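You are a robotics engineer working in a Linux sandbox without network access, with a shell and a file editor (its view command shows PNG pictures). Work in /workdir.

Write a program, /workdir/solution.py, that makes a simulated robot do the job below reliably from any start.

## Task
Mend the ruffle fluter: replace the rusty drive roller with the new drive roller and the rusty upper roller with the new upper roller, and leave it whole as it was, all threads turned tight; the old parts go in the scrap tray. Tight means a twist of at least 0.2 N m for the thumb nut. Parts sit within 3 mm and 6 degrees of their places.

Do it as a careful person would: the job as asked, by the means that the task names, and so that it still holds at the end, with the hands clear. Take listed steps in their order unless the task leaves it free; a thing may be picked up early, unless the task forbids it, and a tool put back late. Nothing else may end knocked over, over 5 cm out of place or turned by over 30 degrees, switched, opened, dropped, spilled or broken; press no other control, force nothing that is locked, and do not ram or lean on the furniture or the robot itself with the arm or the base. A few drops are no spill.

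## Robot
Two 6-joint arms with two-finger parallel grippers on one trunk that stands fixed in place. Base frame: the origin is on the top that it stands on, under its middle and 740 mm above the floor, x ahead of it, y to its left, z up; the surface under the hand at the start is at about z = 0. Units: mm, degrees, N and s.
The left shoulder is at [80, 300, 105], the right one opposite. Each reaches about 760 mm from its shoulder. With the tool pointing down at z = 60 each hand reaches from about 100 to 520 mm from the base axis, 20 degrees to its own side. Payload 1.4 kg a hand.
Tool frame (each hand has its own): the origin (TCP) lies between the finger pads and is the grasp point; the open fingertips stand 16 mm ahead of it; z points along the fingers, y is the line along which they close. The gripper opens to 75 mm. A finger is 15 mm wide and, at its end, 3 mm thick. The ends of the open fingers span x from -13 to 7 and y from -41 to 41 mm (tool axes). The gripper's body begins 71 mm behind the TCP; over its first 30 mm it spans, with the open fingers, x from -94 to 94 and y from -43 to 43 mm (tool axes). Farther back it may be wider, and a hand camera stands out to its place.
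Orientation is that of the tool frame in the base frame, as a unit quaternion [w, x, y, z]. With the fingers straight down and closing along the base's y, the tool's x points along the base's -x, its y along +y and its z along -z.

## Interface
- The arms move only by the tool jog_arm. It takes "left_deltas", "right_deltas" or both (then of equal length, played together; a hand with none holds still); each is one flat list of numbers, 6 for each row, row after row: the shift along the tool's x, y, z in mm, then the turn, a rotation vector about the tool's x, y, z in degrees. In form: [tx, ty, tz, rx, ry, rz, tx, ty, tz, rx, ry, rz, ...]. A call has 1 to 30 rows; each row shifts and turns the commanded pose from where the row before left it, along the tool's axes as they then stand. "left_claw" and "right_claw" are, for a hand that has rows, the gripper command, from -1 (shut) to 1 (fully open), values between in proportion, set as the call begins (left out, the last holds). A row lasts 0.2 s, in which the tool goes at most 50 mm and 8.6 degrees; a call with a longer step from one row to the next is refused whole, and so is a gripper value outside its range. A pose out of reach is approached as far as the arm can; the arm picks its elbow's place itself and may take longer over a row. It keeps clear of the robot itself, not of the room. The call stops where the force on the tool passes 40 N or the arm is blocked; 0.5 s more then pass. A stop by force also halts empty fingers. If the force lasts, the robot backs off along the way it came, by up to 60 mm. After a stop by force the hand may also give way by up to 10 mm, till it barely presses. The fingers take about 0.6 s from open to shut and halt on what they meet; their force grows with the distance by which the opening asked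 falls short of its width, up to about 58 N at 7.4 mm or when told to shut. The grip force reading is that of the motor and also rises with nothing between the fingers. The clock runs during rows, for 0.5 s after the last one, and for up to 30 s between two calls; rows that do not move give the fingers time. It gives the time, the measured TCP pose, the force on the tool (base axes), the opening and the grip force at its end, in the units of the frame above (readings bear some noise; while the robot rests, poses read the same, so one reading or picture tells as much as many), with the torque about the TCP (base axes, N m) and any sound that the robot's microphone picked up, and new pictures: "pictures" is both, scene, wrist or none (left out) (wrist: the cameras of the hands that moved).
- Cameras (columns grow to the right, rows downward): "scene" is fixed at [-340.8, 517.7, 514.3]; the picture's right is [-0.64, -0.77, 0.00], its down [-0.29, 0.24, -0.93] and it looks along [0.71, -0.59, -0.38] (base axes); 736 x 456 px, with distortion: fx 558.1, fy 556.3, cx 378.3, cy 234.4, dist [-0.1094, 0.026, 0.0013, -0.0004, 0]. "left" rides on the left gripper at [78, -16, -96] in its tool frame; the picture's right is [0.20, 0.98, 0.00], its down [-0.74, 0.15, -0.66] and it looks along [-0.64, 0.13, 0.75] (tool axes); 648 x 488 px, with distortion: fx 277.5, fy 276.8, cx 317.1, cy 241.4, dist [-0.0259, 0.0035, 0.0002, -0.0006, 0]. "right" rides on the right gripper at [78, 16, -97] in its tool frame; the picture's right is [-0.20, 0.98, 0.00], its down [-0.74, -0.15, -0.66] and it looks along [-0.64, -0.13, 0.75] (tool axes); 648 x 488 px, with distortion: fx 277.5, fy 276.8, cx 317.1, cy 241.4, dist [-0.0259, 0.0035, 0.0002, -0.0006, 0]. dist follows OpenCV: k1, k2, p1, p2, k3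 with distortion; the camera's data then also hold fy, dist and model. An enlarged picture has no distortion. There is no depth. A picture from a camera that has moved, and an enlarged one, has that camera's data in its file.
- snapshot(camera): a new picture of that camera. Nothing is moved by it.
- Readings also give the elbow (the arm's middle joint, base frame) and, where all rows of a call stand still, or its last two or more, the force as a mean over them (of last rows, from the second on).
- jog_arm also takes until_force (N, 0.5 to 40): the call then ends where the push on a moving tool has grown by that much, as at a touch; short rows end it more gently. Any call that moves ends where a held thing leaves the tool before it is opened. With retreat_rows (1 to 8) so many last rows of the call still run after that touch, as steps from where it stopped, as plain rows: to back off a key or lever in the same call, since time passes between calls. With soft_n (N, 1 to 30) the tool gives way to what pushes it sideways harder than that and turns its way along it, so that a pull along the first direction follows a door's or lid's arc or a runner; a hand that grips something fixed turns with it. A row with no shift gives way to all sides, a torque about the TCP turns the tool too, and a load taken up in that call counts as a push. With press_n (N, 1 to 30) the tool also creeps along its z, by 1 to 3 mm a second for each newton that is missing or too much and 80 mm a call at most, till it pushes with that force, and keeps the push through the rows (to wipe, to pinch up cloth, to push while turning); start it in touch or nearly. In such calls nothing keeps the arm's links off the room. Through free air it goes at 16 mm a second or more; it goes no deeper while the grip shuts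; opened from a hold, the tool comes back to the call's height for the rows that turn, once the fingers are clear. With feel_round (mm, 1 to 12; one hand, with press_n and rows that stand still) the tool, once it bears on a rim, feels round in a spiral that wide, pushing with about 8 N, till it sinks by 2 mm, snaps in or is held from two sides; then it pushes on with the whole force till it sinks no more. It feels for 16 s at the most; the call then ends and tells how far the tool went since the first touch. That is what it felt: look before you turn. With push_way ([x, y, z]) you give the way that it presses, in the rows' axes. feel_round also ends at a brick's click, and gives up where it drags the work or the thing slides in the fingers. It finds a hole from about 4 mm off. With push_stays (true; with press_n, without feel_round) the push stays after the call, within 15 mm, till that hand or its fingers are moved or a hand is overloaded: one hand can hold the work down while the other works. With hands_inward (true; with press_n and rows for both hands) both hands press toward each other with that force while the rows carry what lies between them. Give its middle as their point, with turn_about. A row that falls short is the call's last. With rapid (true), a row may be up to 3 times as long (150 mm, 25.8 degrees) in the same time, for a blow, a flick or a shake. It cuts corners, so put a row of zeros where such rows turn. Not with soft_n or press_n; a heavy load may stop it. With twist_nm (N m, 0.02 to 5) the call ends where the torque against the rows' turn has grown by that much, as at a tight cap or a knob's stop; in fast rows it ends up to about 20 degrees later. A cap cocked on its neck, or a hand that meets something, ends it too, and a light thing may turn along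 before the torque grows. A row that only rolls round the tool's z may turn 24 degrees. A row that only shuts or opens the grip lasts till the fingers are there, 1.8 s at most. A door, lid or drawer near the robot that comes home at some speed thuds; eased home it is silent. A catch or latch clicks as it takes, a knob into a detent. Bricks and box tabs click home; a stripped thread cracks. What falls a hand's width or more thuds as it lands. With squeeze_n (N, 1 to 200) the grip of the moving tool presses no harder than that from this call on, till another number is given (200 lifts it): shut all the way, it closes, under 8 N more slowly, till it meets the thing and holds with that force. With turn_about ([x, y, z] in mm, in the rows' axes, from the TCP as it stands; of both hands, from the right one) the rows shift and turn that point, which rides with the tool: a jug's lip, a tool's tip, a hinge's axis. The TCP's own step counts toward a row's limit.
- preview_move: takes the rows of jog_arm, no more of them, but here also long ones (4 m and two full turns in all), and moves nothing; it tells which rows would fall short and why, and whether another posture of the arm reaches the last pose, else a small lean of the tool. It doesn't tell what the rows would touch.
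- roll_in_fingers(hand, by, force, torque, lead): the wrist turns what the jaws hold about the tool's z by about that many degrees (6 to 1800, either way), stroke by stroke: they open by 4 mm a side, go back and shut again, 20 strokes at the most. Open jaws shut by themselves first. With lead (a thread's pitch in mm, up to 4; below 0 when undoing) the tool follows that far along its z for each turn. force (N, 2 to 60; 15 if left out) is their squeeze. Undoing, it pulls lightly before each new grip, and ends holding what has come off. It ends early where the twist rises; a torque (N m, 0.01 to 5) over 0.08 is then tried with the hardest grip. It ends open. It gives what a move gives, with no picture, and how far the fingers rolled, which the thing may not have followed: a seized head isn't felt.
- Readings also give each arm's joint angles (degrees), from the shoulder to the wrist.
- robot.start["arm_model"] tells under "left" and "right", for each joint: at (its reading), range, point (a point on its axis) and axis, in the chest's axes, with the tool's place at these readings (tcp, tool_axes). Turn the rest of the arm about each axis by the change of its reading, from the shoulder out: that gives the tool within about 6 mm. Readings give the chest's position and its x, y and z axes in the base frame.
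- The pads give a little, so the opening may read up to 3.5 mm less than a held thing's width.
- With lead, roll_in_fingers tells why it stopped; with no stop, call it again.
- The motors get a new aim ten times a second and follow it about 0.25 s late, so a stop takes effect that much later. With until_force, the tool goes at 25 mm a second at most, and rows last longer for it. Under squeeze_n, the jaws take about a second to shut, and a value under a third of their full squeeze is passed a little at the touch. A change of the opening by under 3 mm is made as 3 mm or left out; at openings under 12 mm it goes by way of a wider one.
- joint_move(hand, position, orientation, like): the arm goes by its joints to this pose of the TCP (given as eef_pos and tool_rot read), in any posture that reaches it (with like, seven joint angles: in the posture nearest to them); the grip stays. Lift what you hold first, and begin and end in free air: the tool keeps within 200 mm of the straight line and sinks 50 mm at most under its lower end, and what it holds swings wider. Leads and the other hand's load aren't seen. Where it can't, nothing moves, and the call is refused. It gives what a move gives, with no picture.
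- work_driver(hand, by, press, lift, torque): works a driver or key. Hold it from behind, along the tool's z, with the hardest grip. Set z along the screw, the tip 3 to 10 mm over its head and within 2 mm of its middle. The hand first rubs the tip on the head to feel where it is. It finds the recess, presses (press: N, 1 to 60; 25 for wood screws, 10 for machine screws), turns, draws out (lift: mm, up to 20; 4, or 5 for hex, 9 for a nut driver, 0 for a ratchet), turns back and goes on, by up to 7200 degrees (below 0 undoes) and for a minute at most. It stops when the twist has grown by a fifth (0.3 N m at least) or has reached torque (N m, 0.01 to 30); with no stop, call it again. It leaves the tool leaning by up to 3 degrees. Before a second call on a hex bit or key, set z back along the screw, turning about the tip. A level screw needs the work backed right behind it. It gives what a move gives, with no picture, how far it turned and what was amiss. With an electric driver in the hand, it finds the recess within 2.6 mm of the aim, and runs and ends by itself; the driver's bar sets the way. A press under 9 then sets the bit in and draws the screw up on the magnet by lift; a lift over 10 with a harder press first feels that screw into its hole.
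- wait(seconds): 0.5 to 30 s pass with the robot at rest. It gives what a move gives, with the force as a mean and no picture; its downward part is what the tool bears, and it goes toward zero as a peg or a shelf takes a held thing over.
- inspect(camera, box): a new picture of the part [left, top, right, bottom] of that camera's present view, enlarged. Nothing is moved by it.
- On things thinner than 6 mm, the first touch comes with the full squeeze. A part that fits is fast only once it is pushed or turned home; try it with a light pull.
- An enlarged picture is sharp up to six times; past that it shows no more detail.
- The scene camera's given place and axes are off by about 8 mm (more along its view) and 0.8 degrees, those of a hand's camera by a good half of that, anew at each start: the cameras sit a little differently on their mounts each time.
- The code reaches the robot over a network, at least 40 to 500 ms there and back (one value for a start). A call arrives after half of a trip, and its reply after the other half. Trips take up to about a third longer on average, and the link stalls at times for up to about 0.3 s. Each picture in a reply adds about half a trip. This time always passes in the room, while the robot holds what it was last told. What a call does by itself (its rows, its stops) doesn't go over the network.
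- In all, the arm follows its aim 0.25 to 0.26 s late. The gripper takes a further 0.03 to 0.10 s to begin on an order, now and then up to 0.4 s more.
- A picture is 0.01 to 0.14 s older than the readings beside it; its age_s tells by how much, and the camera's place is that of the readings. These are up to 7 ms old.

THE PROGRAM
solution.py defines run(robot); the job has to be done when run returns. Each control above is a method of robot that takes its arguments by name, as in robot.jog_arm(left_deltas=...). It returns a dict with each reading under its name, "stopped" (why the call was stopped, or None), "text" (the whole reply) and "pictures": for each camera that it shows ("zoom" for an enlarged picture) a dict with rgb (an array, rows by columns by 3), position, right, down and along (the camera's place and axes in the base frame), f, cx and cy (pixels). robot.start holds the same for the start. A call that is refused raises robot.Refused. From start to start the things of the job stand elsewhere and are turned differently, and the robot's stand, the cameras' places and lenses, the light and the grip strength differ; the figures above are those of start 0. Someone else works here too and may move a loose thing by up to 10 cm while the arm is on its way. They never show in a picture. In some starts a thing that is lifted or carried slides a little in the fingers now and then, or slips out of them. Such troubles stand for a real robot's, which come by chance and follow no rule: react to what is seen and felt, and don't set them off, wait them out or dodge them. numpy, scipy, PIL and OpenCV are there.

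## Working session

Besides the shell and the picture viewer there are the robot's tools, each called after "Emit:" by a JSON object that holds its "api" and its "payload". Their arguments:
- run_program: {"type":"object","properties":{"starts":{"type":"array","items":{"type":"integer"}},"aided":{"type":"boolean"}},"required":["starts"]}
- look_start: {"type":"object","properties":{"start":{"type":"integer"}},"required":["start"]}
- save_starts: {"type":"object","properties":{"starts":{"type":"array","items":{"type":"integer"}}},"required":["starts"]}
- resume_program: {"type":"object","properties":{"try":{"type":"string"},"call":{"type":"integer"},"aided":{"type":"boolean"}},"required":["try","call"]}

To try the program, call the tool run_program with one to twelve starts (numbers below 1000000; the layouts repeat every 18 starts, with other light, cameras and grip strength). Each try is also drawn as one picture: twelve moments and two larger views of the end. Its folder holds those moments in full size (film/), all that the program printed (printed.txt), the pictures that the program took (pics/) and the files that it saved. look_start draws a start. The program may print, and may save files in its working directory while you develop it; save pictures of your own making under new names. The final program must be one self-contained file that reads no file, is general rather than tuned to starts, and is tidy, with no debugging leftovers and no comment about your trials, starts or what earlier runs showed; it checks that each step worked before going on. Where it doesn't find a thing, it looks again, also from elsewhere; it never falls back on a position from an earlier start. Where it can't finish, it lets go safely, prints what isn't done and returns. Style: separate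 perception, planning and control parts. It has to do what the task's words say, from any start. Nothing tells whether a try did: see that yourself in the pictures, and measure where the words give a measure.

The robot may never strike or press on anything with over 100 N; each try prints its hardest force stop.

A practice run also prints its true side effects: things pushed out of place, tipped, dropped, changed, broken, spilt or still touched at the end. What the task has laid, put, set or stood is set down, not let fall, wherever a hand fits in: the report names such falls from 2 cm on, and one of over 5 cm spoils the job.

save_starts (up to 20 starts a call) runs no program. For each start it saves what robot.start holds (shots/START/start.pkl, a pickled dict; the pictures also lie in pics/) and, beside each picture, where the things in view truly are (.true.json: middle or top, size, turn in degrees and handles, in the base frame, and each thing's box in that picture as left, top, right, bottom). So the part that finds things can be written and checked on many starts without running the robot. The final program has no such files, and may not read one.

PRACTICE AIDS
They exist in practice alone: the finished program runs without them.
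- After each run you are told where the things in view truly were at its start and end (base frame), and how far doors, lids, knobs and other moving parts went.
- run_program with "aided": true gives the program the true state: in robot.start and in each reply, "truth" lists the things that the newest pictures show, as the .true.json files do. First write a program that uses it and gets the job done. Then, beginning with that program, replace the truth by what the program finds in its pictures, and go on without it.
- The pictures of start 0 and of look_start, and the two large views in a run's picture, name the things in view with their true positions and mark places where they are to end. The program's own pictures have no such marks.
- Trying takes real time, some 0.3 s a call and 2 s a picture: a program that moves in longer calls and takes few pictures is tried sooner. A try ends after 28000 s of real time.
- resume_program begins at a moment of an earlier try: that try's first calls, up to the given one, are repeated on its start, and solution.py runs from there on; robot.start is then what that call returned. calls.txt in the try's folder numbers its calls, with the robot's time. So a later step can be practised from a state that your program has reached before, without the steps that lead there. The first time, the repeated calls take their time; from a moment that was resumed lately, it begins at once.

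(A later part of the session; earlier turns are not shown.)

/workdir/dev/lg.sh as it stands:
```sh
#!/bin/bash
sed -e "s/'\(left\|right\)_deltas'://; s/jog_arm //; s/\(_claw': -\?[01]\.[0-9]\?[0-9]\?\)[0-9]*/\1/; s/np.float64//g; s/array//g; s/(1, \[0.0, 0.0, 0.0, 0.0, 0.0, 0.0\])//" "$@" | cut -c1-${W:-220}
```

```bash
cd /workdir; cp -r src src_v1; W=170 dev/lg.sh runs/018_start6/log.txt | awk '/CHECKPOINT 1 /{p=1} /CHECKPOINT 9 /{p=0} p' | awk '/>>> unscrew/{u=1} />>> lift/{u=0} !u' | head -230
```

```text
CHECKPOINT 1 call 22
> take_off left thumb nut
>> take_out left thumb nut [-120.0, 133.2, 0.0, 0.0, 0.0, 0.0]
>>> reach_for left thumb nut [-120.0, 133.2, 0.0, 0.0, 0.0, 0.0]
>>>>> withdraw right
  #23 t54.7 { (8, [11.3, -107.1, 14.9, 1.0, 8.6, 4.3])} -> p[266.7, -401.7, 174.8] F[-4.7, 1.9, -5.5] M[-0.1, -0.12, 0.01] op75.0 g0.0  
  #24 t55.9 {'left_claw': 0.21,  } -> p[264.0, 399.5, 178.0] F[-1.0, 0.3, -1.0] M[0.03, -0.05, 0.03] op45.9 g0.0  
  #25 t60.5 { (19, [-164.9, -307.6, 22.7, 5.7, -2.6, 44.8])} -> p[288.4, 74.4, 177.2] F[-3.0, 3.3, -1.3] M[0.02, 0.04, 0.0] op45.9 g0.0  
  fit19 score 0.82 n682 f278 d[ 0.1 -0.2 -0.1 -0.1  0.   0.3] sd[0.1 0.1 0.3 0.1 0.1 0.1] 0.9s
  fit20 score 0.86 n63 f1121 d[ 0.   0.4  0.  -0.  -0.  -0. ] sd[0.3 0.3 0.4 0.2 0.2 0.3] 0.1s
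  = spot left thumb nut True [-20.9, 74.4, 95.0, -0.0, -0.0, -0.0]  err[0.1, 0.4, -0.0] tilt0 
  #28 t63.9 { (4, [4.6, 6.4, 45.3, -1.2, 4.0, 0.6])} -> p[291.4, 75.2, 133.1] F[0.0, 0.9, 1.8] M[0.03, 0.1, 0.03] op45.9 g0.0  
  fit21 score 0.81 n598 f278 d[ 0.6  0.9 -0.2  0.2 -0.2 -0. ] sd[0.1 0.1 0.2 0.1 0.1 0.1] 0.8s
  fit22 score 0.88 n66 f937 d[-0.1 -0.   0.  -0.  -0.   0. ] sd[0.3 0.3 0.3 0.2 0.2 0.3] 0.1s
  = spot left thumb nut True [-21.0, 74.3, 95.0, -0.0, -0.0, 0.0]  err[-0.1, 0.3, 0.0] tilt0 
>>> lift left left thumb nut -3.1
  #95 t198.0 { (1, [-0.1, -1.3, 6.0, 0.5, -0.1, -0.0])} -> p[288.7, 75.3, 155.1] F[2.0, -1.3, 2.7] M[0.05, 0.15, -0.06] op24.6 g59.7  
>>> set_down left left thumb nut [-120.0, 133.2, 0.0, 0.0, 0.0, 0.0]
>>>> carry left left thumb nut [-120.0, 133.2, 18.0, 0.0, 0.0, 0.0]
  #96 t202.8 { (20, [94.9, 82.7, 95.0, 4.8, 3.7, 91.0])} -> p[188.6, 134.7, 53.8] F[0.3, 0.0, 1.3] M[0.08, 0.01, 0.01] op24.6 g59.8  
  fit29 score 1.00 n37 f930 d[ 1.4 -0.9 -0.1 -1.1 -1.3 -0. ] sd[0.6 0.4 0.9 0.8 0.8 0.6] 0.0s
  = gauge left thumb nut True [-119.2, 131.8, 15.7, -1.0, -1.1, 0.3]  err[0.4, -0.9, -0.3] tilt0 grip [0.4, 0.4, 39.1, -68.4, -165.2, 1.0]
  #98 t205.1 { (5, [1.3, 2.7, 23.6, 0.2, 1.5, -0.4])} -> p[189.9, 134.4, 38.1] F[-0.4, 0.6, 9.0] M[-0.06, -0.16, 0.05] op24.6 g60.0  
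>>>> let_go left left thumb nut
  #99 t206.1 { (1, [-2.9, -0.7, -11.0, -0.3, -0.9, -0.5])} -> p[189.8, 134.6, 38.7] F[-0.4, 1.3, -1.6] M[-0.02, -0.04, -0.01] op24.6 g60.0  
  #100 t207.2 {'left_claw': 0.15,  } -> p[190.1, 134.1, 38.6] F[-0.9, 0.1, -0.9] M[0.03, -0.02, -0.01] op43.8 g0.0  
  #101 t208.8 { (4, [-1.7, -2.0, -49.6, 0.0, -0.7, 0.0])} -> p[190.5, 134.9, 85.4] F[-0.2, 0.8, -3.2] M[-0.05, -0.02, 0.01] op43.8 g0.0  
  fit30 score 0.98 n58 f945 d[ 0.7 -1.2  0.2 -0.1 -0.1  0. ] sd[0.6 0.4 1.1 0.4 0.4 3.2] 0.0s
  = spot left thumb nut True [-119.7, 132.5, -0.0, -0.0, -0.0, -0.0]  err[0.2, -0.5, -0.0] tilt0 
CHECKPOINT 2 call 102
> take_off right thumb nut
>> take_out right thumb nut [-120.0, -123.2, 0.0, 0.0, 0.0, 0.0]
>>> reach_for right thumb nut [-120.0, -123.2, 0.0, 0.0, 0.0, 0.0]
>>>>> withdraw left
  #103 t214.8 { (23, [44.3, 283.6, -98.9, -4.4, -2.7, -44.0])} -> p[263.9, 397.2, 178.3] F[-2.5, -1.5, -1.6] M[0.03, 0.0, -0.01] op43.8 g0.0  
  #104 t216.0 {'right_claw': 0.21,  } -> p[267.5, -403.0, 175.8] F[-1.0, 0.6, -1.0] M[0.0, -0.05, -0.03] op45.9 g0.1  
  #105 t220.4 { (18, [-190.6, 301.1, 14.5, -4.0, -6.9, -44.4])} -> p[329.6, -73.7, 178.6] F[-0.5, -1.6, 0.3] M[0.01, 0.06, 0.09] op45.9 g0.1  
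  fit31 score 0.78 n854 f278 d[ 1.2  0.6  0.6 -0.  -0.3  0. ] sd[0.1 0.1 0.2 0.1 0.1 0.1] 0.9s
  fit32 score 0.82 n61 f1121 d[-0.2 -0.1 -0.   0.  -0.  -0. ] sd[0.3 0.3 0.4 0.2 0.2 0.3] 0.1s
  = spot right thumb nut True [20.8, -74.1, 95.0, 0.0, -0.0, 0.0]  err[-0.2, -0.1, -0.0] tilt0 
  #108 t223.9 { (4, [4.0, -2.7, 39.0, 1.3, 0.3, -0.1])} -> p[331.7, -74.1, 131.9] F[4.6, 3.6, 1.9] M[-0.03, 0.12, 0.04] op45.9 g0.0  
  fit33 score 0.75 n805 f278 d[ 2.   2.1  2.1  0.2 -0.3 -0. ] sd[0.1 0.1 0.2 0.1 0.1 0. ] 0.9s
  fit34 score 0.81 n67 f931 d[ 0.1  0.1  0.1 -0.  -0.   0. ] sd[0.3 0.3 0.3 0.2 0.2 0.3] 0.1s
  = spot right thumb nut True [20.9, -74.0, 95.0, 0.0, -0.0, -0.0]  err[-0.2, 0.0, 0.0] tilt0 
>>> lift right right thumb nut -3.0
  #172 t357.8 { (1, [1.4, -1.2, 6.4, 0.5, 0.2, -0.1])} -> p[335.2, -71.9, 151.4] F[0.7, 0.7, 1.0] M[-0.04, 0.05, -0.07] op24.6 g60.0  
>>> set_down right right thumb nut [-120.0, -123.2, 0.0, 0.0, 0.0, 15.0]
>>>> carry right right thumb nut [-120.0, -123.2, 18.0, 0.0, 0.0, 15.0]
  #173 t362.6 { (20, [31.1, 143.6, 83.1, 8.4, 5.5, 74.9])} -> p[191.4, -120.6, 55.7] F[-0.4, 0.8, 1.4] M[-0.07, 0.1, -0.02] op24.6 g59.8  
  fit41 score 1.00 n39 f924 d[ 1.6  1.1 -0.4  0.9 -1.1  0. ] sd[0.5 0.4 0.8 0.8 0.8 0.6] 0.0s
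  = gauge right thumb nut True [-120.2, -119.8, 17.8, 0.8, -1.1, 15.1]  err[-0.5, 0.9, 1.8] tilt0 grip [1.7, -0.4, 39.4, 67.2, -162.4, -2.9]
  #175 t364.9 { (5, [3.5, -2.5, 24.5, -1.1, 1.3, -0.1])} -> p[195.7, -123.5, 39.4] F[-1.1, 0.2, 12.0] M[0.04, -0.15, -0.06] op24.6 g60.5  
>>>> let_go right right thumb nut
  #176 t365.9 { (1, [-3.0, -2.5, -12.9, 0.4, -1.1, 0.2])} -> p[196.0, -123.9, 39.9] F[-2.2, -0.7, 0.0] M[0.03, -0.05, -0.04] op24.6 g60.2  
  #177 t367.1 {'right_claw': 0.15,  } -> p[196.2, -123.9, 39.8] F[-0.1, 0.6, -0.1] M[0.0, 0.01, 0.0] op43.5 g0.0  
  #178 t368.4 { (3, [-4.1, 0.4, -49.7, 0.1, -0.5, -0.0])} -> p[196.6, -124.6, 84.6] F[-0.4, -0.7, -2.8] M[0.07, -0.06, -0.01] op43.5 g0.0  
  fit42 score 1.00 n60 f930 d[ 4.  -1.   1.1  0.1 -0.2  0. ] sd[0.5 0.4 1.  0.4 0.4 3.2] 0.1s
  = spot right thumb nut True [-117.0, -123.8, 0.0, 0.0, 0.0, 15.0]  err[-2.0, 1.2, 0.0] tilt0 
CHECKPOINT 3 call 179
> take_off yoke
>> take_out yoke [-120.0, 0.0, 0.0, 0.0, 0.0, 0.0]
>>> reach_for yoke [-120.0, 0.0, 0.0, 0.0, 0.0, 0.0]
>>>>> withdraw right
  #180 t374.6 { (24, [84.7, -298.1, -94.3, 5.8, 3.6, 59.9])} -> p[266.6, -405.8, 181.1] F[-1.8, 1.5, -1.1] M[-0.01, -0.02, -0.05] op43.5 g0.1  
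  #181 t375.8 {'left_claw': -0.04,  } -> p[265.2, 398.0, 178.3] F[-0.9, 0.6, -1.5] M[0.03, 0.0, 0.0] op35.7 g0.1  
  #182 t380.9 { (21, [-348.1, -259.6, 81.3, 16.8, -6.7, 88.5])} -> p[312.8, 3.3, 158.5] F[-2.2, 3.2, -1.4] M[-0.05, -0.02, 0.0] op35.7 g0.1  
  fit43 score 0.81 n474 f278 d[-0.8 -0.8 -0.1  0.   0.1  0.3] sd[0.1 0.3 0.3 0.1 0.1 0.1] 2.2s
  fit44 score 0.92 n195 f428 d[ 0.4 -0.1  0.1 -0.1 -0.1  0.1] sd[0.1 0.2 0.3 0.2 0.2 0.1] 0.1s
  = spot yoke True [0.4, -0.1, 89.1, -0.0, -0.1, 0.1]  err[0.4, -0.1, 0.1] tilt0 
  #185 t385.5 { (4, [2.4, 0.8, 37.6, -1.7, -1.7, -0.6])} -> p[312.9, -0.1, 113.6] F[4.3, -3.2, 1.5] M[0.11, 0.0, -0.02] op35.7 g0.0  
  fit45 score 0.71 n459 f278 d[-0.1 -0.3  0.4 -0.  -0.1  0. ] sd[0.1 0.2 0.2 0.1 0.1 0.1] 0.7s
  fit46 score 0.73 n195 f356 d[-0.1 -0.   0.1  0.  -0.1 -0.1] sd[0.1 0.1 0.2 0.1 0.2 0.1] 0.2s
  = spot yoke True [0.3, -0.2, 89.1, -0.0, -0.2, 0.1]  err[0.3, -0.2, 0.1] tilt0 
  #188 t388.4 { (1, [0.4, -1.4, -0.1, -0.1, 0.1, 0.2])} -> p[310.8, -0.4, 112.1] F[5.8, -5.4, 1.4] M[-0.03, -0.01, -0.05] op35.7 g0.1  
  #189 t389.3 { (1, [1.1, 0.2, -1.3, -0.2, 0.0, -0.1])} -> p[310.8, -0.0, 113.1] F[4.1, -4.3, 1.8] M[0.0, 0.03, -0.02] op35.7 g0.0  
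>>> close_on left yoke
  #190 t390.5 {'left_claw': -1.0,  } -> p[310.4, 0.5, 113.5] F[3.6, -3.5, 1.0] M[0.03, 0.06, -0.05] op15.3 g60.6  
>>> lift left yoke 25.9
  #191 t392.1 { (4, [-3.8, -0.6, -19.6, 1.0, 1.2, -0.2])} -> p[310.5, 1.1, 136.8] F[-6.2, 7.5, -5.5] M[-0.08, -0.09, -0.03] op15.3 g60.0  
>>> set_down left yoke [-120.0, 0.0, 0.0, 0.0, 0.0, 0.0]
>>>> carry left yoke [-120.0, 0.0, 18.0, 0.0, 0.0, 0.0]
  #192 t395.5 { (13, [17.2, -117.5, 97.3, -0.3, 0.7, -0.1])} -> p[188.4, 1.5, 40.1] F[-0.4, -1.6, 0.8] M[0.06, 0.08, 0.07] op15.3 g59.8  
  fit47 score 0.98 n119 f356 d[-0.4 -0.2  0.5 -0.1 -0.1 -0.1] sd[0.2 0.2 0.4 0.3 0.4 0.2] 0.1s
  = gauge yoke True [-122.7, -1.0, 16.3, 0.1, -0.1, 0.2]  err[1.3, -1.0, 1.3] tilt1 grip [3.7, 0.3, 23.8, -121.7, -122.2, 10.8]
  #194 t397.8 { (5, [5.8, 3.8, 23.8, 0.7, -0.4, 0.3])} -> p[191.9, 1.2, 24.7] F[-0.4, -1.5, 8.0] M[0.38, 0.18, 0.02] op15.3 g60.4  
>>>> let_go left yoke
  #195 t398.8 { (1, [-5.7, 0.3, -12.9, -0.8, -0.6, 0.0])} -> p[192.0, 1.4, 25.3] F[-0.6, -2.0, -0.5] M[0.0, -0.03, 0.04] op15.3 g60.5  
  #196 t399.9 {'left_claw': -0.09,  } -> p[192.4, 1.6, 25.2] F[0.3, -1.6, -0.5] M[0.03, 0.03, 0.03] op34.5 g0.0  
  #197 t401.3 { (3, [-9.9, -1.1, -50.0, -0.2, -0.5, 0.1])} -> p[193.4, 2.1, 70.5] F[-2.7, 2.9, -3.5] M[-0.09, -0.07, 0.09] op34.5 g0.0  
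  fit48 score 0.79 n202 f424 d[ 0.  -1.9  1.6 -0.4 -0.1 -0.1] sd[0.2 0.2 0.5 0.2 0.2 0.1] 0.7s
  = spot yoke True [-120.6, -0.1, 0.0, -0.1, 0.0, -0.1]  err[-0.6, -0.1, 0.0] tilt0 
CHECKPOINT 4 call 198
> scrap rusty upper roller
>> take_out rusty upper roller [34.6, -303.5, 17.9, -0.4, 0.2, -15.1]
>>> reach_for rusty upper roller [34.6, -303.5, 17.9, -0.4, 0.2, -15.1]
>>>>> withdraw left
  #199 t408.9 { (28, [269.4, 333.4, -144.2, -12.3, 6.4, -89.8])} -> p[267.2, 394.1, 179.5] F[1.7, -0.3, 1.1] M[0.0, -0.03, 0.04] op34.5 g0.0  
  #200 t409.9 {'right_claw': 0.28,  } -> p[267.0, -406.4, 181.4] F[0.3, 0.8, 0.1] M[-0.04, 0.02, -0.06] op47.7 g0.1  
  #201 t415.4 { (23, [-345.9, 284.0, 96.5, -15.8, -10.2, -89.3])} -> p[316.5, 1.6, 137.2] F[-4.5, -5.2, -2.2] M[-0.02, -0.1, -0.05] op47.7 g0.0  
  fit49 score 0.73 n445 f278 d[-4.7  0.8  0.7 -0.1  0.4  0. ] sd[0.1 0.3 0.2 0.1 0.1 0.1] 1.6s
  fit50 score 0.81 n169 f439 d[ 0.5  0.2  0.2  0.   0.  -0.1] sd[0.1 0.5 0.3 0.2 0.2 0.1] 0.2s
  = spot rusty upper roller True [0.5, 0.2, 80.1, 0.0, -0.0, -0.1]  err[0.5, 0.2, 0.1] tilt90 
  #204 t419.8 { (5, [6.6, 5.9, 39.7, 0.1, -0.6, 0.9])} -> p[312.8, 1.3, 87.0] F[3.9, 2.5, 0.7] M[-0.07, 0.01, 0.03] op47.7 g0.0  
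  fit51 score 0.72 n429 f278 d[-1.1  0.4  1.1 -0.  -0.2  0.1] sd[0.1 0.2 0.1 0.1 0.1 0.1] 0.6s
  fit52 score 0.82 n167 f348 d[-0.2 -0.   0.3 -0.  -0.  -0.1] sd[0.1 0.6 0.3 0.2 0.2 0.1] 0.2s
  = spot rusty upper roller True [0.3, 0.2, 80.4, -0.0, 0.0, -0.2]  err[0.3, 0.2, 0.4] tilt90 
  #207 t422.5 { (1, [-0.2, 2.8, -1.6, -0.1, 0.0, 0.1])} -> p[311.8, 1.6, 88.0] F[0.7, -0.7, -0.6] M[-0.01, -0.08, 0.02] op47.7 g0.0  
  #208 t423.5 { (1, [-0.2, 1.4, -0.6, -0.3, 0.1, -0.2])} -> p[310.4, 2.4, 88.3] F[1.3, 0.2, -1.5] M[-0.02, -0.06, 0.03] op47.7 g0.1  
>>> close_on right rusty upper roller
  #209 t425.1 {'right_claw': -1.0,  } -> p[309.1, 2.4, 88.2] F[1.5, 1.7, 1.1] M[0.02, 0.0, 0.05] op27.3 g59.8  
>>> lift right rusty upper roller 30.6
  #210 t426.7 { (4, [-4.9, 0.2, -29.2, -0.3, 0.4, 0.1])} -> p[306.9, -0.0, 115.3] F[-0.8, -2.2, -4.5] M[0.04, -0.07, 0.04] op27.3 g59.6  
>>> set_down right rusty upper roller [34.6, -303.5, 17.9, -0.4, 0.2, -15.1]
>>>> carry right rusty upper roller [34.6, -303.5, 35.9, -0.4, 0.2, -15.1]
  #211 t432.1 { (23, [306.6, -74.0, 22.2, 2.9, 0.0, 14.5])} -> p[342.4, -298.2, 41.7] F[0.1, 0.5, 0.1] M[-0.11, 0.1, -0.07] op27.3 g60.4  
  fit53 score 0.96 n124 f349 d[-0.9 -0.2 -0.2 -0.4 -0.   0.1] sd[0.1 0.3 0.4 0.3 0.6 0.1] 0.0s
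  = gauge rusty upper roller True [32.6, -302.6, 35.3, -0.2, 0.8, -14.9]  err[0.6, -4.6, -2.7] tilt92 grip [0.7, -0.4, 5.5, 121.7, -122.0, -11.8]
  #213 t434.4 { (5, [6.4, -2.4, 23.6, 0.5, 0.7, 0.7])} -> p[344.8, -297.9, 22.3] F[0.3, -0.5, 5.3] M[-0.24, 0.17, 0.01] op27.3 g60.6  
>>>> let_go right rusty upper roller
  #214 t435.4 { (1, [-4.5, -0.0, -9.2, 0.2, -0.7, -0.2])} -> p[344.7, -297.1, 23.2] F[1.3, 0.2, -1.1] M[-0.04, 0.04, 0.05] op27.3 g59.5  
  #215 t436.6 {'right_claw': 0.22,  } -> p[344.7, -297.2, 23.1] F[2.4, -0.8, -0.2] M[-0.05, 0.01, 0.06] op46.5 g0.1  
  #216 t438.2 { (4, [-9.1, 1.0, -50.1, 0.5, -0.2, -0.1])} -> p[346.3, -297.1, 69.8] F[1.1, -0.7, -2.4] M[-0.01, -0.07, 0.04] op46.5 g0.1  
  fit54 score 0.86 n181 f417 d[ 1.2 -4.8 -0.8 -0.1  0.2 -0. ] sd[0.1 1.  0.5 0.3 0.4 0.1] 0.7s
  = spot rusty upper roller True [35.1, -308.1, 17.9, -0.4, 0.2, -15.1]  err[0.1, -10.1, -0.1] tilt90 
CHECKPOINT 5 call 217
> scrap rusty drive roller
>> take_out rusty drive roller [-24.6, -277.2, 21.5, -3.8, 0.6, -15.1]
>>> reach_for rusty drive roller [-24.6, -277.2, 21.5, -3.8, 0.6, -15.1]
  #218 t440.3 {'right_claw': 0.28,  } -> p[346.5, -297.1, 69.9] F[-0.1, 0.0, -1.4] M[0.0, -0.07, 0.05] op46.5 g0.2  
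  #219 t445.5 { (21, [-301.9, 83.2, -1.4, -3.3, 1.1, -14.9])} -> p[309.5, 2.7, 134.6] F[0.2, -0.5, 1.6] M[-0.03, 0.02, 0.1] op46.5 g0.0  
  fit55 score 0.68 n483 f278 d[ 2.4 -0.9 -0.3  0.  -0.  -0.2] sd[0.1 0.2 0.2 0.1 0.1 0.1] 0.5s
  fit56 score 0.66 n145 f464 d[ 0.2 -0.2  0.1 -0.  -0.   0.3] sd[0.1 0.5 0.4 0.2 0.2 0.1] 0.2s
  = spot rusty drive roller True [0.2, -0.2, 52.0, -0.0, 0.0, 0.3]  err[0.3, 0.3, 0.0] tilt90 
  #222 t449.3 { (7, [17.5, -4.2, 73.8, -0.5, -0.1, -0.5])} -> p[316.0, -0.4, 62.4] F[0.7, 0.6, 3.0] M[-0.12, 0.05, -0.02] op46.5 g0.1  
  fit57 score 0.70 n396 f278 d[-2.   1.8  0.1  0.  -0.   0.2] sd[0.1 0.1 0.1 0.1 0.1 0.1] 0.5s
  fit58 score 0.76 n123 f340 d[ 0.3 -0.1  0.2 -0.  -0.   0.1] sd[0.1 0.6 0.3 0.2 0.2 0.2] 0.2s
  = spot rusty drive roller True [0.5, -0.2, 52.2, -0.0, 0.0, 0.4]  err[0.5, 0.3, 0.2] tilt90 
  #225 t451.9 { (1, [-0.7, 4.2, 2.3, -0.2, 0.1, -0.2])} -> p[312.9, -1.3, 57.3] F[1.8, 1.3, 1.9] M[-0.08, 0.0, -0.02] op46.5 g0.1  
  #226 t452.8 { (1, [-2.3, 0.6, -1.8, -0.1, -0.3, -0.0])} -> p[312.5, -1.1, 57.3] F[-2.1, -2.9, -2.1] M[0.02, -0.06, 0.0] op46.5 g0.0  
  #227 t454.0 { (1, [-2.1, 0.2, -1.8, -0.1, -0.3, 0.0])} -> p[313.4, 0.5, 59.3] F[1.1, 1.3, 0.5] M[-0.09, -0.06, -0.03] op46.5 g0.0  
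>>> close_on right rusty drive roller
  #228 t455.7 {'right_claw': -1.0,  } -> p[309.4, 0.7, 59.3] F[-0.6, -1.6, -0.2] M[0.05, 0.06, -0.01] op27.6 g59.7  
>>> lift right rusty drive roller 58.8
  #229 t458.2 { (8, [-7.2, 4.1, -62.4, -0.3, 0.3, 0.0])} -> p[308.8, -1.4, 112.8] F[-5.1, -7.6, -8.0] M[0.15, -0.07, 0.03] op27.6 g60.0  
>>> set_down right rusty drive roller [-24.6, -277.2, 21.5, -3.8, 0.6, -15.1]
>>>> carry right rusty drive roller [-24.6, -277.2, 39.5, -3.8, 0.6, -15.1]
  #230 t463.0 { (20, [280.4, -5.3, 30.8, 1.9, 3.7, 15.2])} -> p[281.2, -272.0, 41.4] F[-1.5, 0.5, -1.3] M[-0.06, 0.07, -0.07] op27.6 g59.6  
  fit59 score 0.95 n143 f333 d[-2.6  2.   0.2 -0.5 -0.1 -0.4] sd[0.1 0.2 0.4 0.4 0.6 0.1] 0.1s
  = gauge rusty drive roller True [-27.9, -273.6, 36.0, -4.0, 1.1, -15.5]  err[1.5, -3.7, -1.3] tilt88 grip [-2.2, -0.6, 5.7, 122.6, -121.8, -12.4]
  #232 t465.3 { (5, [4.9, -4.2, 23.1, 0.1, -0.3, -0.4])} -> p[283.0, -274.9, 25.3] F[1.1, 3.2, 6.3] M[-0.29, 0.18, -0.11] op27.6 g59.8  
>>>> let_go right rusty drive roller
  #233 t466.3 { (1, [-2.6, 1.9, -9.6, -0.1, 0.0, 0.6])} -> p[282.3, -275.0, 25.9] F[0.4, 0.2, -2.3] M[-0.06, 0.01, 0.03] op27.6 g59.8  
  #234 t467.5 {'right_claw': 0.22,  } -> p[282.4, -274.8, 25.8] F[0.7, 1.6, -1.4] M[-0.01, -0.05, 0.0] op45.6 g0.0  
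  #235 t469.1 { (4, [-5.4, 2.4, -49.6, 0.5, -0.3, -0.1])} -> p[281.9, -275.3, 74.4] F[0.5, 0.4, -2.3] M[0.02, -0.09, -0.02] op45.6 g0.1  
  fit60 score 0.92 n191 f392 d[-2.  -0.5 -0.5 -0.3  0.2  0.1] sd[0.1 0.2 0.5 0.3 0.4 0.1] 0.1s
  = spot rusty drive roller True [-25.7, -276.7, 21.5, -3.9, 0.6, -15.0]  err[1.9, -3.9, 0.1] tilt87 
CHECKPOINT 6 call 236
> fit new drive roller
>> reach_for new drive roller [0.0, 0.0, 52.0, 0.0, 0.0, 0.0]
>>>> withdraw right
  #237 t473.6 { (16, [78.7, -85.4, -111.5, 9.7, 3.8, 75.4])} -> p[265.5, -399.9, 181.3] F[-2.4, 0.7, -3.2] M[0.05, 0.04, 0.05] op45.6 g0.1  
  #238 t475.0 {'left_claw': 0.28,  } -> p[265.5, 394.5, 179.4] F[1.8, 0.1, 0.5] M[0.01, -0.05, 0.01] op48.3 g0.2  
  #239 t480.6 { (24, [-77.2, -82.7, 113.7, 11.5, -5.4, 77.7])} -> p[291.5, 260.5, 85.3] F[-0.2, 0.3, 2.9] M[0.07, 0.12, 0.05] op48.3 g0.0  
  fit61 score 0.76 n255 f380 d[-0.7  0.3 -0.8  0.1  0.1 -0.3] sd[0.1 0.2 0.4 0.2 0.4 0.1] 0.9s
  = spot new drive roller True [-22.6, 264.6, 35.1, 0.1, 0.1, 12.5]  err[-0.6, 6.3, 0.0] tilt90 
  #241 t483.6 { (4, [10.5, -1.1, 44.5, 0.1, 0.6, 0.5])} -> p[288.4, 260.5, 38.2] F[3.3, 0.2, 0.9] M[0.03, 0.09, 0.06] op48.3 g0.0  
  fit62 score 0.73 n253 f320 d[-0.4 -0.3 -0.4  0.2  0.1 -0.2] sd[0.1 0.3 0.3 0.2 0.4 0.1] 0.3s
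  = spot new drive roller True [-22.6, 264.3, 35.0, 0.1, 0.1, 12.4]  err[-0.6, 6.0, 0.0] tilt90 
>> close_on left new drive roller
  #243 t486.0 {'left_claw': -1.0,  } -> p[288.3, 260.4, 38.0] F[-0.2, 0.3, 0.9] M[-0.11, 0.04, 0.03] op27.6 g60.5  
>> lift left new drive roller 20
  #244 t487.4 { (3, [-6.1, 0.8, -27.2, -0.8, -0.3, 0.2])} -> p[284.1, 261.3, 53.9] F[-0.1, 0.1, -5.9] M[0.02, -0.06, 0.01] op27.6 g59.7  
  fit63 score 0.80 n182 f323 d[ 0.4 -0.2  0.1  0.5  0.   0.1] sd[0.2 0.5 0.6 0.3 0.6 0.1] 0.3s
  = gauge new drive roller True [-26.8, 265.4, 50.3, 1.0, 1.2, 12.3]  err[-0.7, 6.1, 0.1] tilt90 grip [-0.7, 0.3, 5.0, -122.1, -121.5, 11.4]
>> seat left new drive roller [0.0, 0.0, 52.0, 0.0, 0.0, 0.0] 2.0
>>> carry left new drive roller [0.0, 0.0, 116.0, 0.0, 0.0, 0.0]
  #246 t492.6 { (18, [-267.7, 2.0, 2.1, 3.3, 0.4, 11.3])} -> p[310.2, 3.4, 118.8] F[1.6, -1.9, -0.9] M[0.13, 0.1, 0.01] op27.6 g60.4  
  fit64 score 0.86 n181 f278 d[ 1.   0.8 -0.2 -0.   0.2  0.2] sd[0.1 0.3 0.3 0.1 0.1 0.1] 0.4s
  fit65 score 0.67 n232 f323 d[ 0.3 -2.7 -1.1  2.9 -0.   0. ] sd[0.2 0.2 0.4 0.3 0.6 0.1] 0.3s
  = gauge new drive roller True [-2.3, -1.2, 112.4, 4.2, -0.2, -0.2]  err[0.7, 0.3, -0.3] tilt94 grip [-3.1, 0.6, 6.6, -120.5, -119.9, 14.4]
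  #249 t495.1 { (1, [3.2, 2.4, -2.7, -0.5, -5.1, 0.3])} -> p[313.4, 6.7, 107.6] F[6.1, -8.0, -0.4] M[0.22, 0.04, 0.01] op27.6 g59.9  
  #250 t496.1 { (1, [-0.6, 0.8, -5.7, -0.7, -0.9, 0.1])} -> p[314.6, 9.8, 113.9] F[-1.1, 0.8, -4.4] M[0.1, -0.04, 0.07] op27.6 g60.3  
  #251 t497.1 { (1, [-2.9, -1.0, 0.8, -0.1, -0.2, 0.3])} -> p[314.3, 8.4, 114.2] F[2.5, -2.3, -2.3] M[0.14, 0.01, 0.02] op27.6 g59.8  
  #252 t498.1 { (1, [-2.1, -1.1, 0.8, -0.0, -0.1, 0.3])} -> p[313.5, 6.6, 114.4] F[3.8, -1.8, -1.0] M[0.18, 0.02, 0.0] op27.6 g60.2  
  #253 t499.1 { (1, [-1.1, -1.2, 0.7, 0.1, 0.0, 0.1])} -> p[312.8, 5.2, 114.1] F[-1.4, 1.6, -5.8] M[0.07, -0.05, 0.04] op27.6 g59.8  
  #254 t500.7 { (4, [4.7, -1.7, 13.4, 0.3, 0.8, -0.6])} -> p[310.9, 4.3, 104.8] F[1.8, -0.8, -1.1] M[0.11, 0.03, -0.03] op27.6 g59.9  
  #255 t502.4 { (4, [5.3, 3.2, 10.1, 0.2, 0.0, -0.4])} -> p[311.8, 5.8, 95.6] F[-0.5, -0.9, -2.2] M[0.11, 0.02, -0.04] op27.6 g60.1  
  #256 t504.0 { (4, [4.3, 2.0, 11.2, 0.1, 0.4, 0.3])} -> p[312.7, 5.8, 86.3] F[0.2, -0.8, -0.9] M[0.25, 0.06, 0.05] op27.6 g59.9  
  #257 t505.6 { (4, [2.1, -0.1, 9.0, 0.1, -0.1, -0.0])} -> p[312.7, 5.6, 78.1] F[0.2, -0.8, -0.6] M[0.2, 0.04, 0.06] op27.6 g59.9  
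  #258 t507.1 { (4, [3.2, 1.0, 7.6, -0.6, 0.6, -0.5])} -> p[312.8, 5.5, 69.7] F[-0.5, -0.8, -1.3] M[0.16, 0.04, -0.05] op27.6 g60.1  
  #259 t508.9 { (4, [2.4, 0.7, 8.0, -0.0, -0.0, 0.2])} -> p[312.8, 5.8, 62.2] F[-6.4, 3.6, -3.7] M[0.18, 0.02, 0.03] op27.6 g60.1  
  #260 t510.3 { (3, [1.2, -0.3, 6.1, 0.1, 0.0, 0.1])} -> p[312.3, 5.4, 58.2] F[-3.2, 2.2, -1.3] M[0.19, 0.07, 0.01] op27.6 g60.5  
  = seat new drive roller None [-0.1, -0.3, 52.9, -0.4, -0.4, 0.0]  err[-0.1, -0.8, -0.0] tilt89 grip [-3.1, 0.6, 6.6, -120.5, -119.9, 14.4]
>> let_go left new drive roller 76.0
  #261 t511.3 { (1, [-5.4, -2.3, -10.9, -0.4, -1.0, 0.3])} -> p[311.4, 4.4, 59.0] F[-0.8, 1.6, -4.6] M[0.01, 0.01, -0.04] op27.6 g59.2  
  #262 t512.5 {'left_claw': 0.22,  } -> p[311.3, 4.1, 59.2] F[-0.2, 1.5, -2.7] M[-0.01, 0.0, -0.01] op46.5 g0.0  
  #263 t514.5 { (6, [-19.2, -1.5, -72.3, 0.5, 0.5, -0.1])} -> p[314.0, 2.3, 145.1] F[-5.1, 5.8, -4.4] M[-0.08, -0.05, -0.05] op46.5 g0.0  
  fit66 score 0.67 n457 f278 d[-1.3 -0.7 -1.1  0.1  0.3 -0.3] sd[0.1 0.3 0.3 0.1 0.1 0.1] 0.5s
  fit67 score 0.78 n160 f481 d[ 0.5  0.7  0.5  0.2 -0.  -0.1] sd[0.1 0.4 0.5 0.3 0.7 0.1] 0.3s
  = spot new drive roller True [0.5, 0.6, 52.5, 0.2, 0.0, -0.1]  err[0.5, 0.1, 0.4] tilt90 
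CHECKPOINT 7 call 265
> fit new upper roller
>> reach_for new upper roller [0.0, 0.0, 80.0, 0.0, 0.0, 0.0]
  #266 t517.6 {'left_claw': 0.28,  } -> p[314.4, 2.4, 145.4] F[-0.1, 0.8, 0.8] M[0.02, 0.0, 0.02] op46.5 g0.0  
  #267 t522.0 { (18, [276.3, 71.6, -8.3, -2.3, 3.1, -12.8])} -> p[368.4, 278.1, 86.7] F[-4.7, 0.5, -0.2] M[0.05, -0.02, 0.01] op46.5 g0.0  
  fit68 score 0.77 n210 f415 d[-0.4 -0.  -0.4  0.1  0.1 -0.4] sd[0.1 0.2 0.5 0.2 0.3 0.1] 0.9s
  = spot new upper roller True [55.4, 282.1, 34.9, 0.0, 0.1, 12.4]  err[-0.6, 5.1, -0.1] tilt90 
  #269 t524.9 { (4, [10.3, -0.5, 45.1, 0.1, 1.4, 0.7])} -> p[368.1, 276.2, 39.8] F[0.0, 1.0, 1.9] M[-0.01, 0.07, -0.02] op46.5 g0.0  
  fit69 score 0.72 n207 f346 d[-0.8 -0.2  0.2  0.1 -0.  -0.1] sd[0.1 0.3 0.4 0.2 0.3 0.1] 0.4s
  = spot new upper roller True [54.9, 281.9, 35.0, 0.1, 0.1, 12.3]  err[-1.1, 4.9, -0.0] tilt90 
  #271 t526.7 { (1, [1.2, -0.9, 0.6, 0.2, 0.5, -0.1])} -> p[366.7, 276.4, 38.7] F[0.1, 0.7, 1.8] M[-0.03, 0.07, -0.05] op46.5 g0.0  
>> close_on left new upper roller
  #272 t528.3 {'left_claw': -1.0,  } -> p[367.2, 276.2, 37.7] F[0.6, 0.4, 1.4] M[-0.14, 0.06, 0.02] op27.3 g59.9  
>> lift left new upper roller 20
  #273 t529.7 { (3, [-7.3, 1.7, -29.1, -1.3, -0.6, 0.3])} -> p[364.4, 276.8, 51.5] F[-1.1, -0.1, -5.8] M[0.0, -0.06, 0.0] op27.3 g59.8  
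  fit70 score 0.72 n143 f344 d[ 0.9 -0.2  0.6 -0.3  0.1 -0.2] sd[0.3 0.6 0.8 0.9 0.6 0.3] 0.3s
  = gauge new upper roller True [52.3, 282.2, 48.6, -0.0, 1.1, 12.1]  err[-1.7, 5.2, 0.6] tilt90 grip [0.8, 0.2, 4.1, -121.9, -122.1, 10.2]
>> seat left new upper roller [0.0, 0.0, 80.0, 0.0, 0.0, 0.0] 2.0
>>> carry left new upper roller [0.0, 0.0, 116.0, 0.0, 0.0, 0.0]
  #275 t535.4 { (21, [-281.9, -80.5, 4.1, 3.5, 1.2, 11.4])} -> p[311.2, -0.6, 117.4] F[0.2, -1.6, 1.0] M[0.08, 0.07, 0.04] op27.3 g59.5  
  fit71 score 0.88 n216 f278 d[ 2.2  0.8  1.1 -0.2 -0.1  0.3] sd[0.1 0.3 0.3 0.1 0.1 0.1] 0.6s
  fit72 score 0.64 n165 f342 d[ 0.3 -2.2 -0.3 -1.8  0.  -0.4] sd[0.4 0.2 0.8 0.6 0.6 0.3] 0.2s
  = gauge new upper roller True [-1.8, -3.8, 112.7, -1.2, -0.1, -0.6]  err[0.2, 0.2, 0.7] tilt92 grip [-1.4, 0.5, 4.9, -122.4, -123.5, 8.4]
  #278 t538.1 { (1, [9.3, 3.2, 4.3, -0.1, 2.1, -1.4])} -> p[315.4, 4.0, 111.1] F[1.9, -3.8, -0.5] M[0.04, 0.04, -0.03] op27.3 g59.6  
  #279 t539.1 { (1, [0.3, -1.2, -1.2, 0.1, -0.2, 0.1])} -> p[313.5, 5.6, 108.6] F[3.5, -5.3, -0.3] M[0.07, 0.09, 0.01] op27.3 g61.0  
  #280 t540.1 { (1, [-1.3, 0.2, -3.1, -0.2, -0.5, 0.2])} -> p[313.8, 6.1, 108.3] F[-1.6, 1.2, -3.3] M[-0.02, -0.04, -0.02] op27.3 g59.8  
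  #281 t541.0 { (1, [-1.7, 0.1, -3.3, -0.3, -0.6, 0.2])} -> p[314.7, 5.1, 110.4] F[-2.5, 3.0, -5.7] M[-0.02, -0.06, -0.02] op27.3 g60.2  
  #282 t542.0 { (1, [-0.7, -0.4, -1.9, -0.2, -0.4, 0.1])} -> p[314.8, 5.1, 110.6] F[-4.7, 4.4, -5.9] M[-0.05, -0.07, 0.02] op27.3 g59.6  
  #283 t543.6 { (4, [-0.3, -0.7, 14.3, 0.1, -0.3, 0.4])} -> p[312.5, 2.7, 99.9] F[3.2, -3.1, -0.3] M[0.05, 0.06, -0.02] op27.3 g60.1  
  #284 t545.2 { (4, [3.9, 2.7, 10.1, -0.6, 0.5, -0.0])} -> p[312.6, 3.2, 90.1] F[2.9, -3.8, -1.3] M[0.0, 0.15, -0.01] op27.3 g60.1  
```

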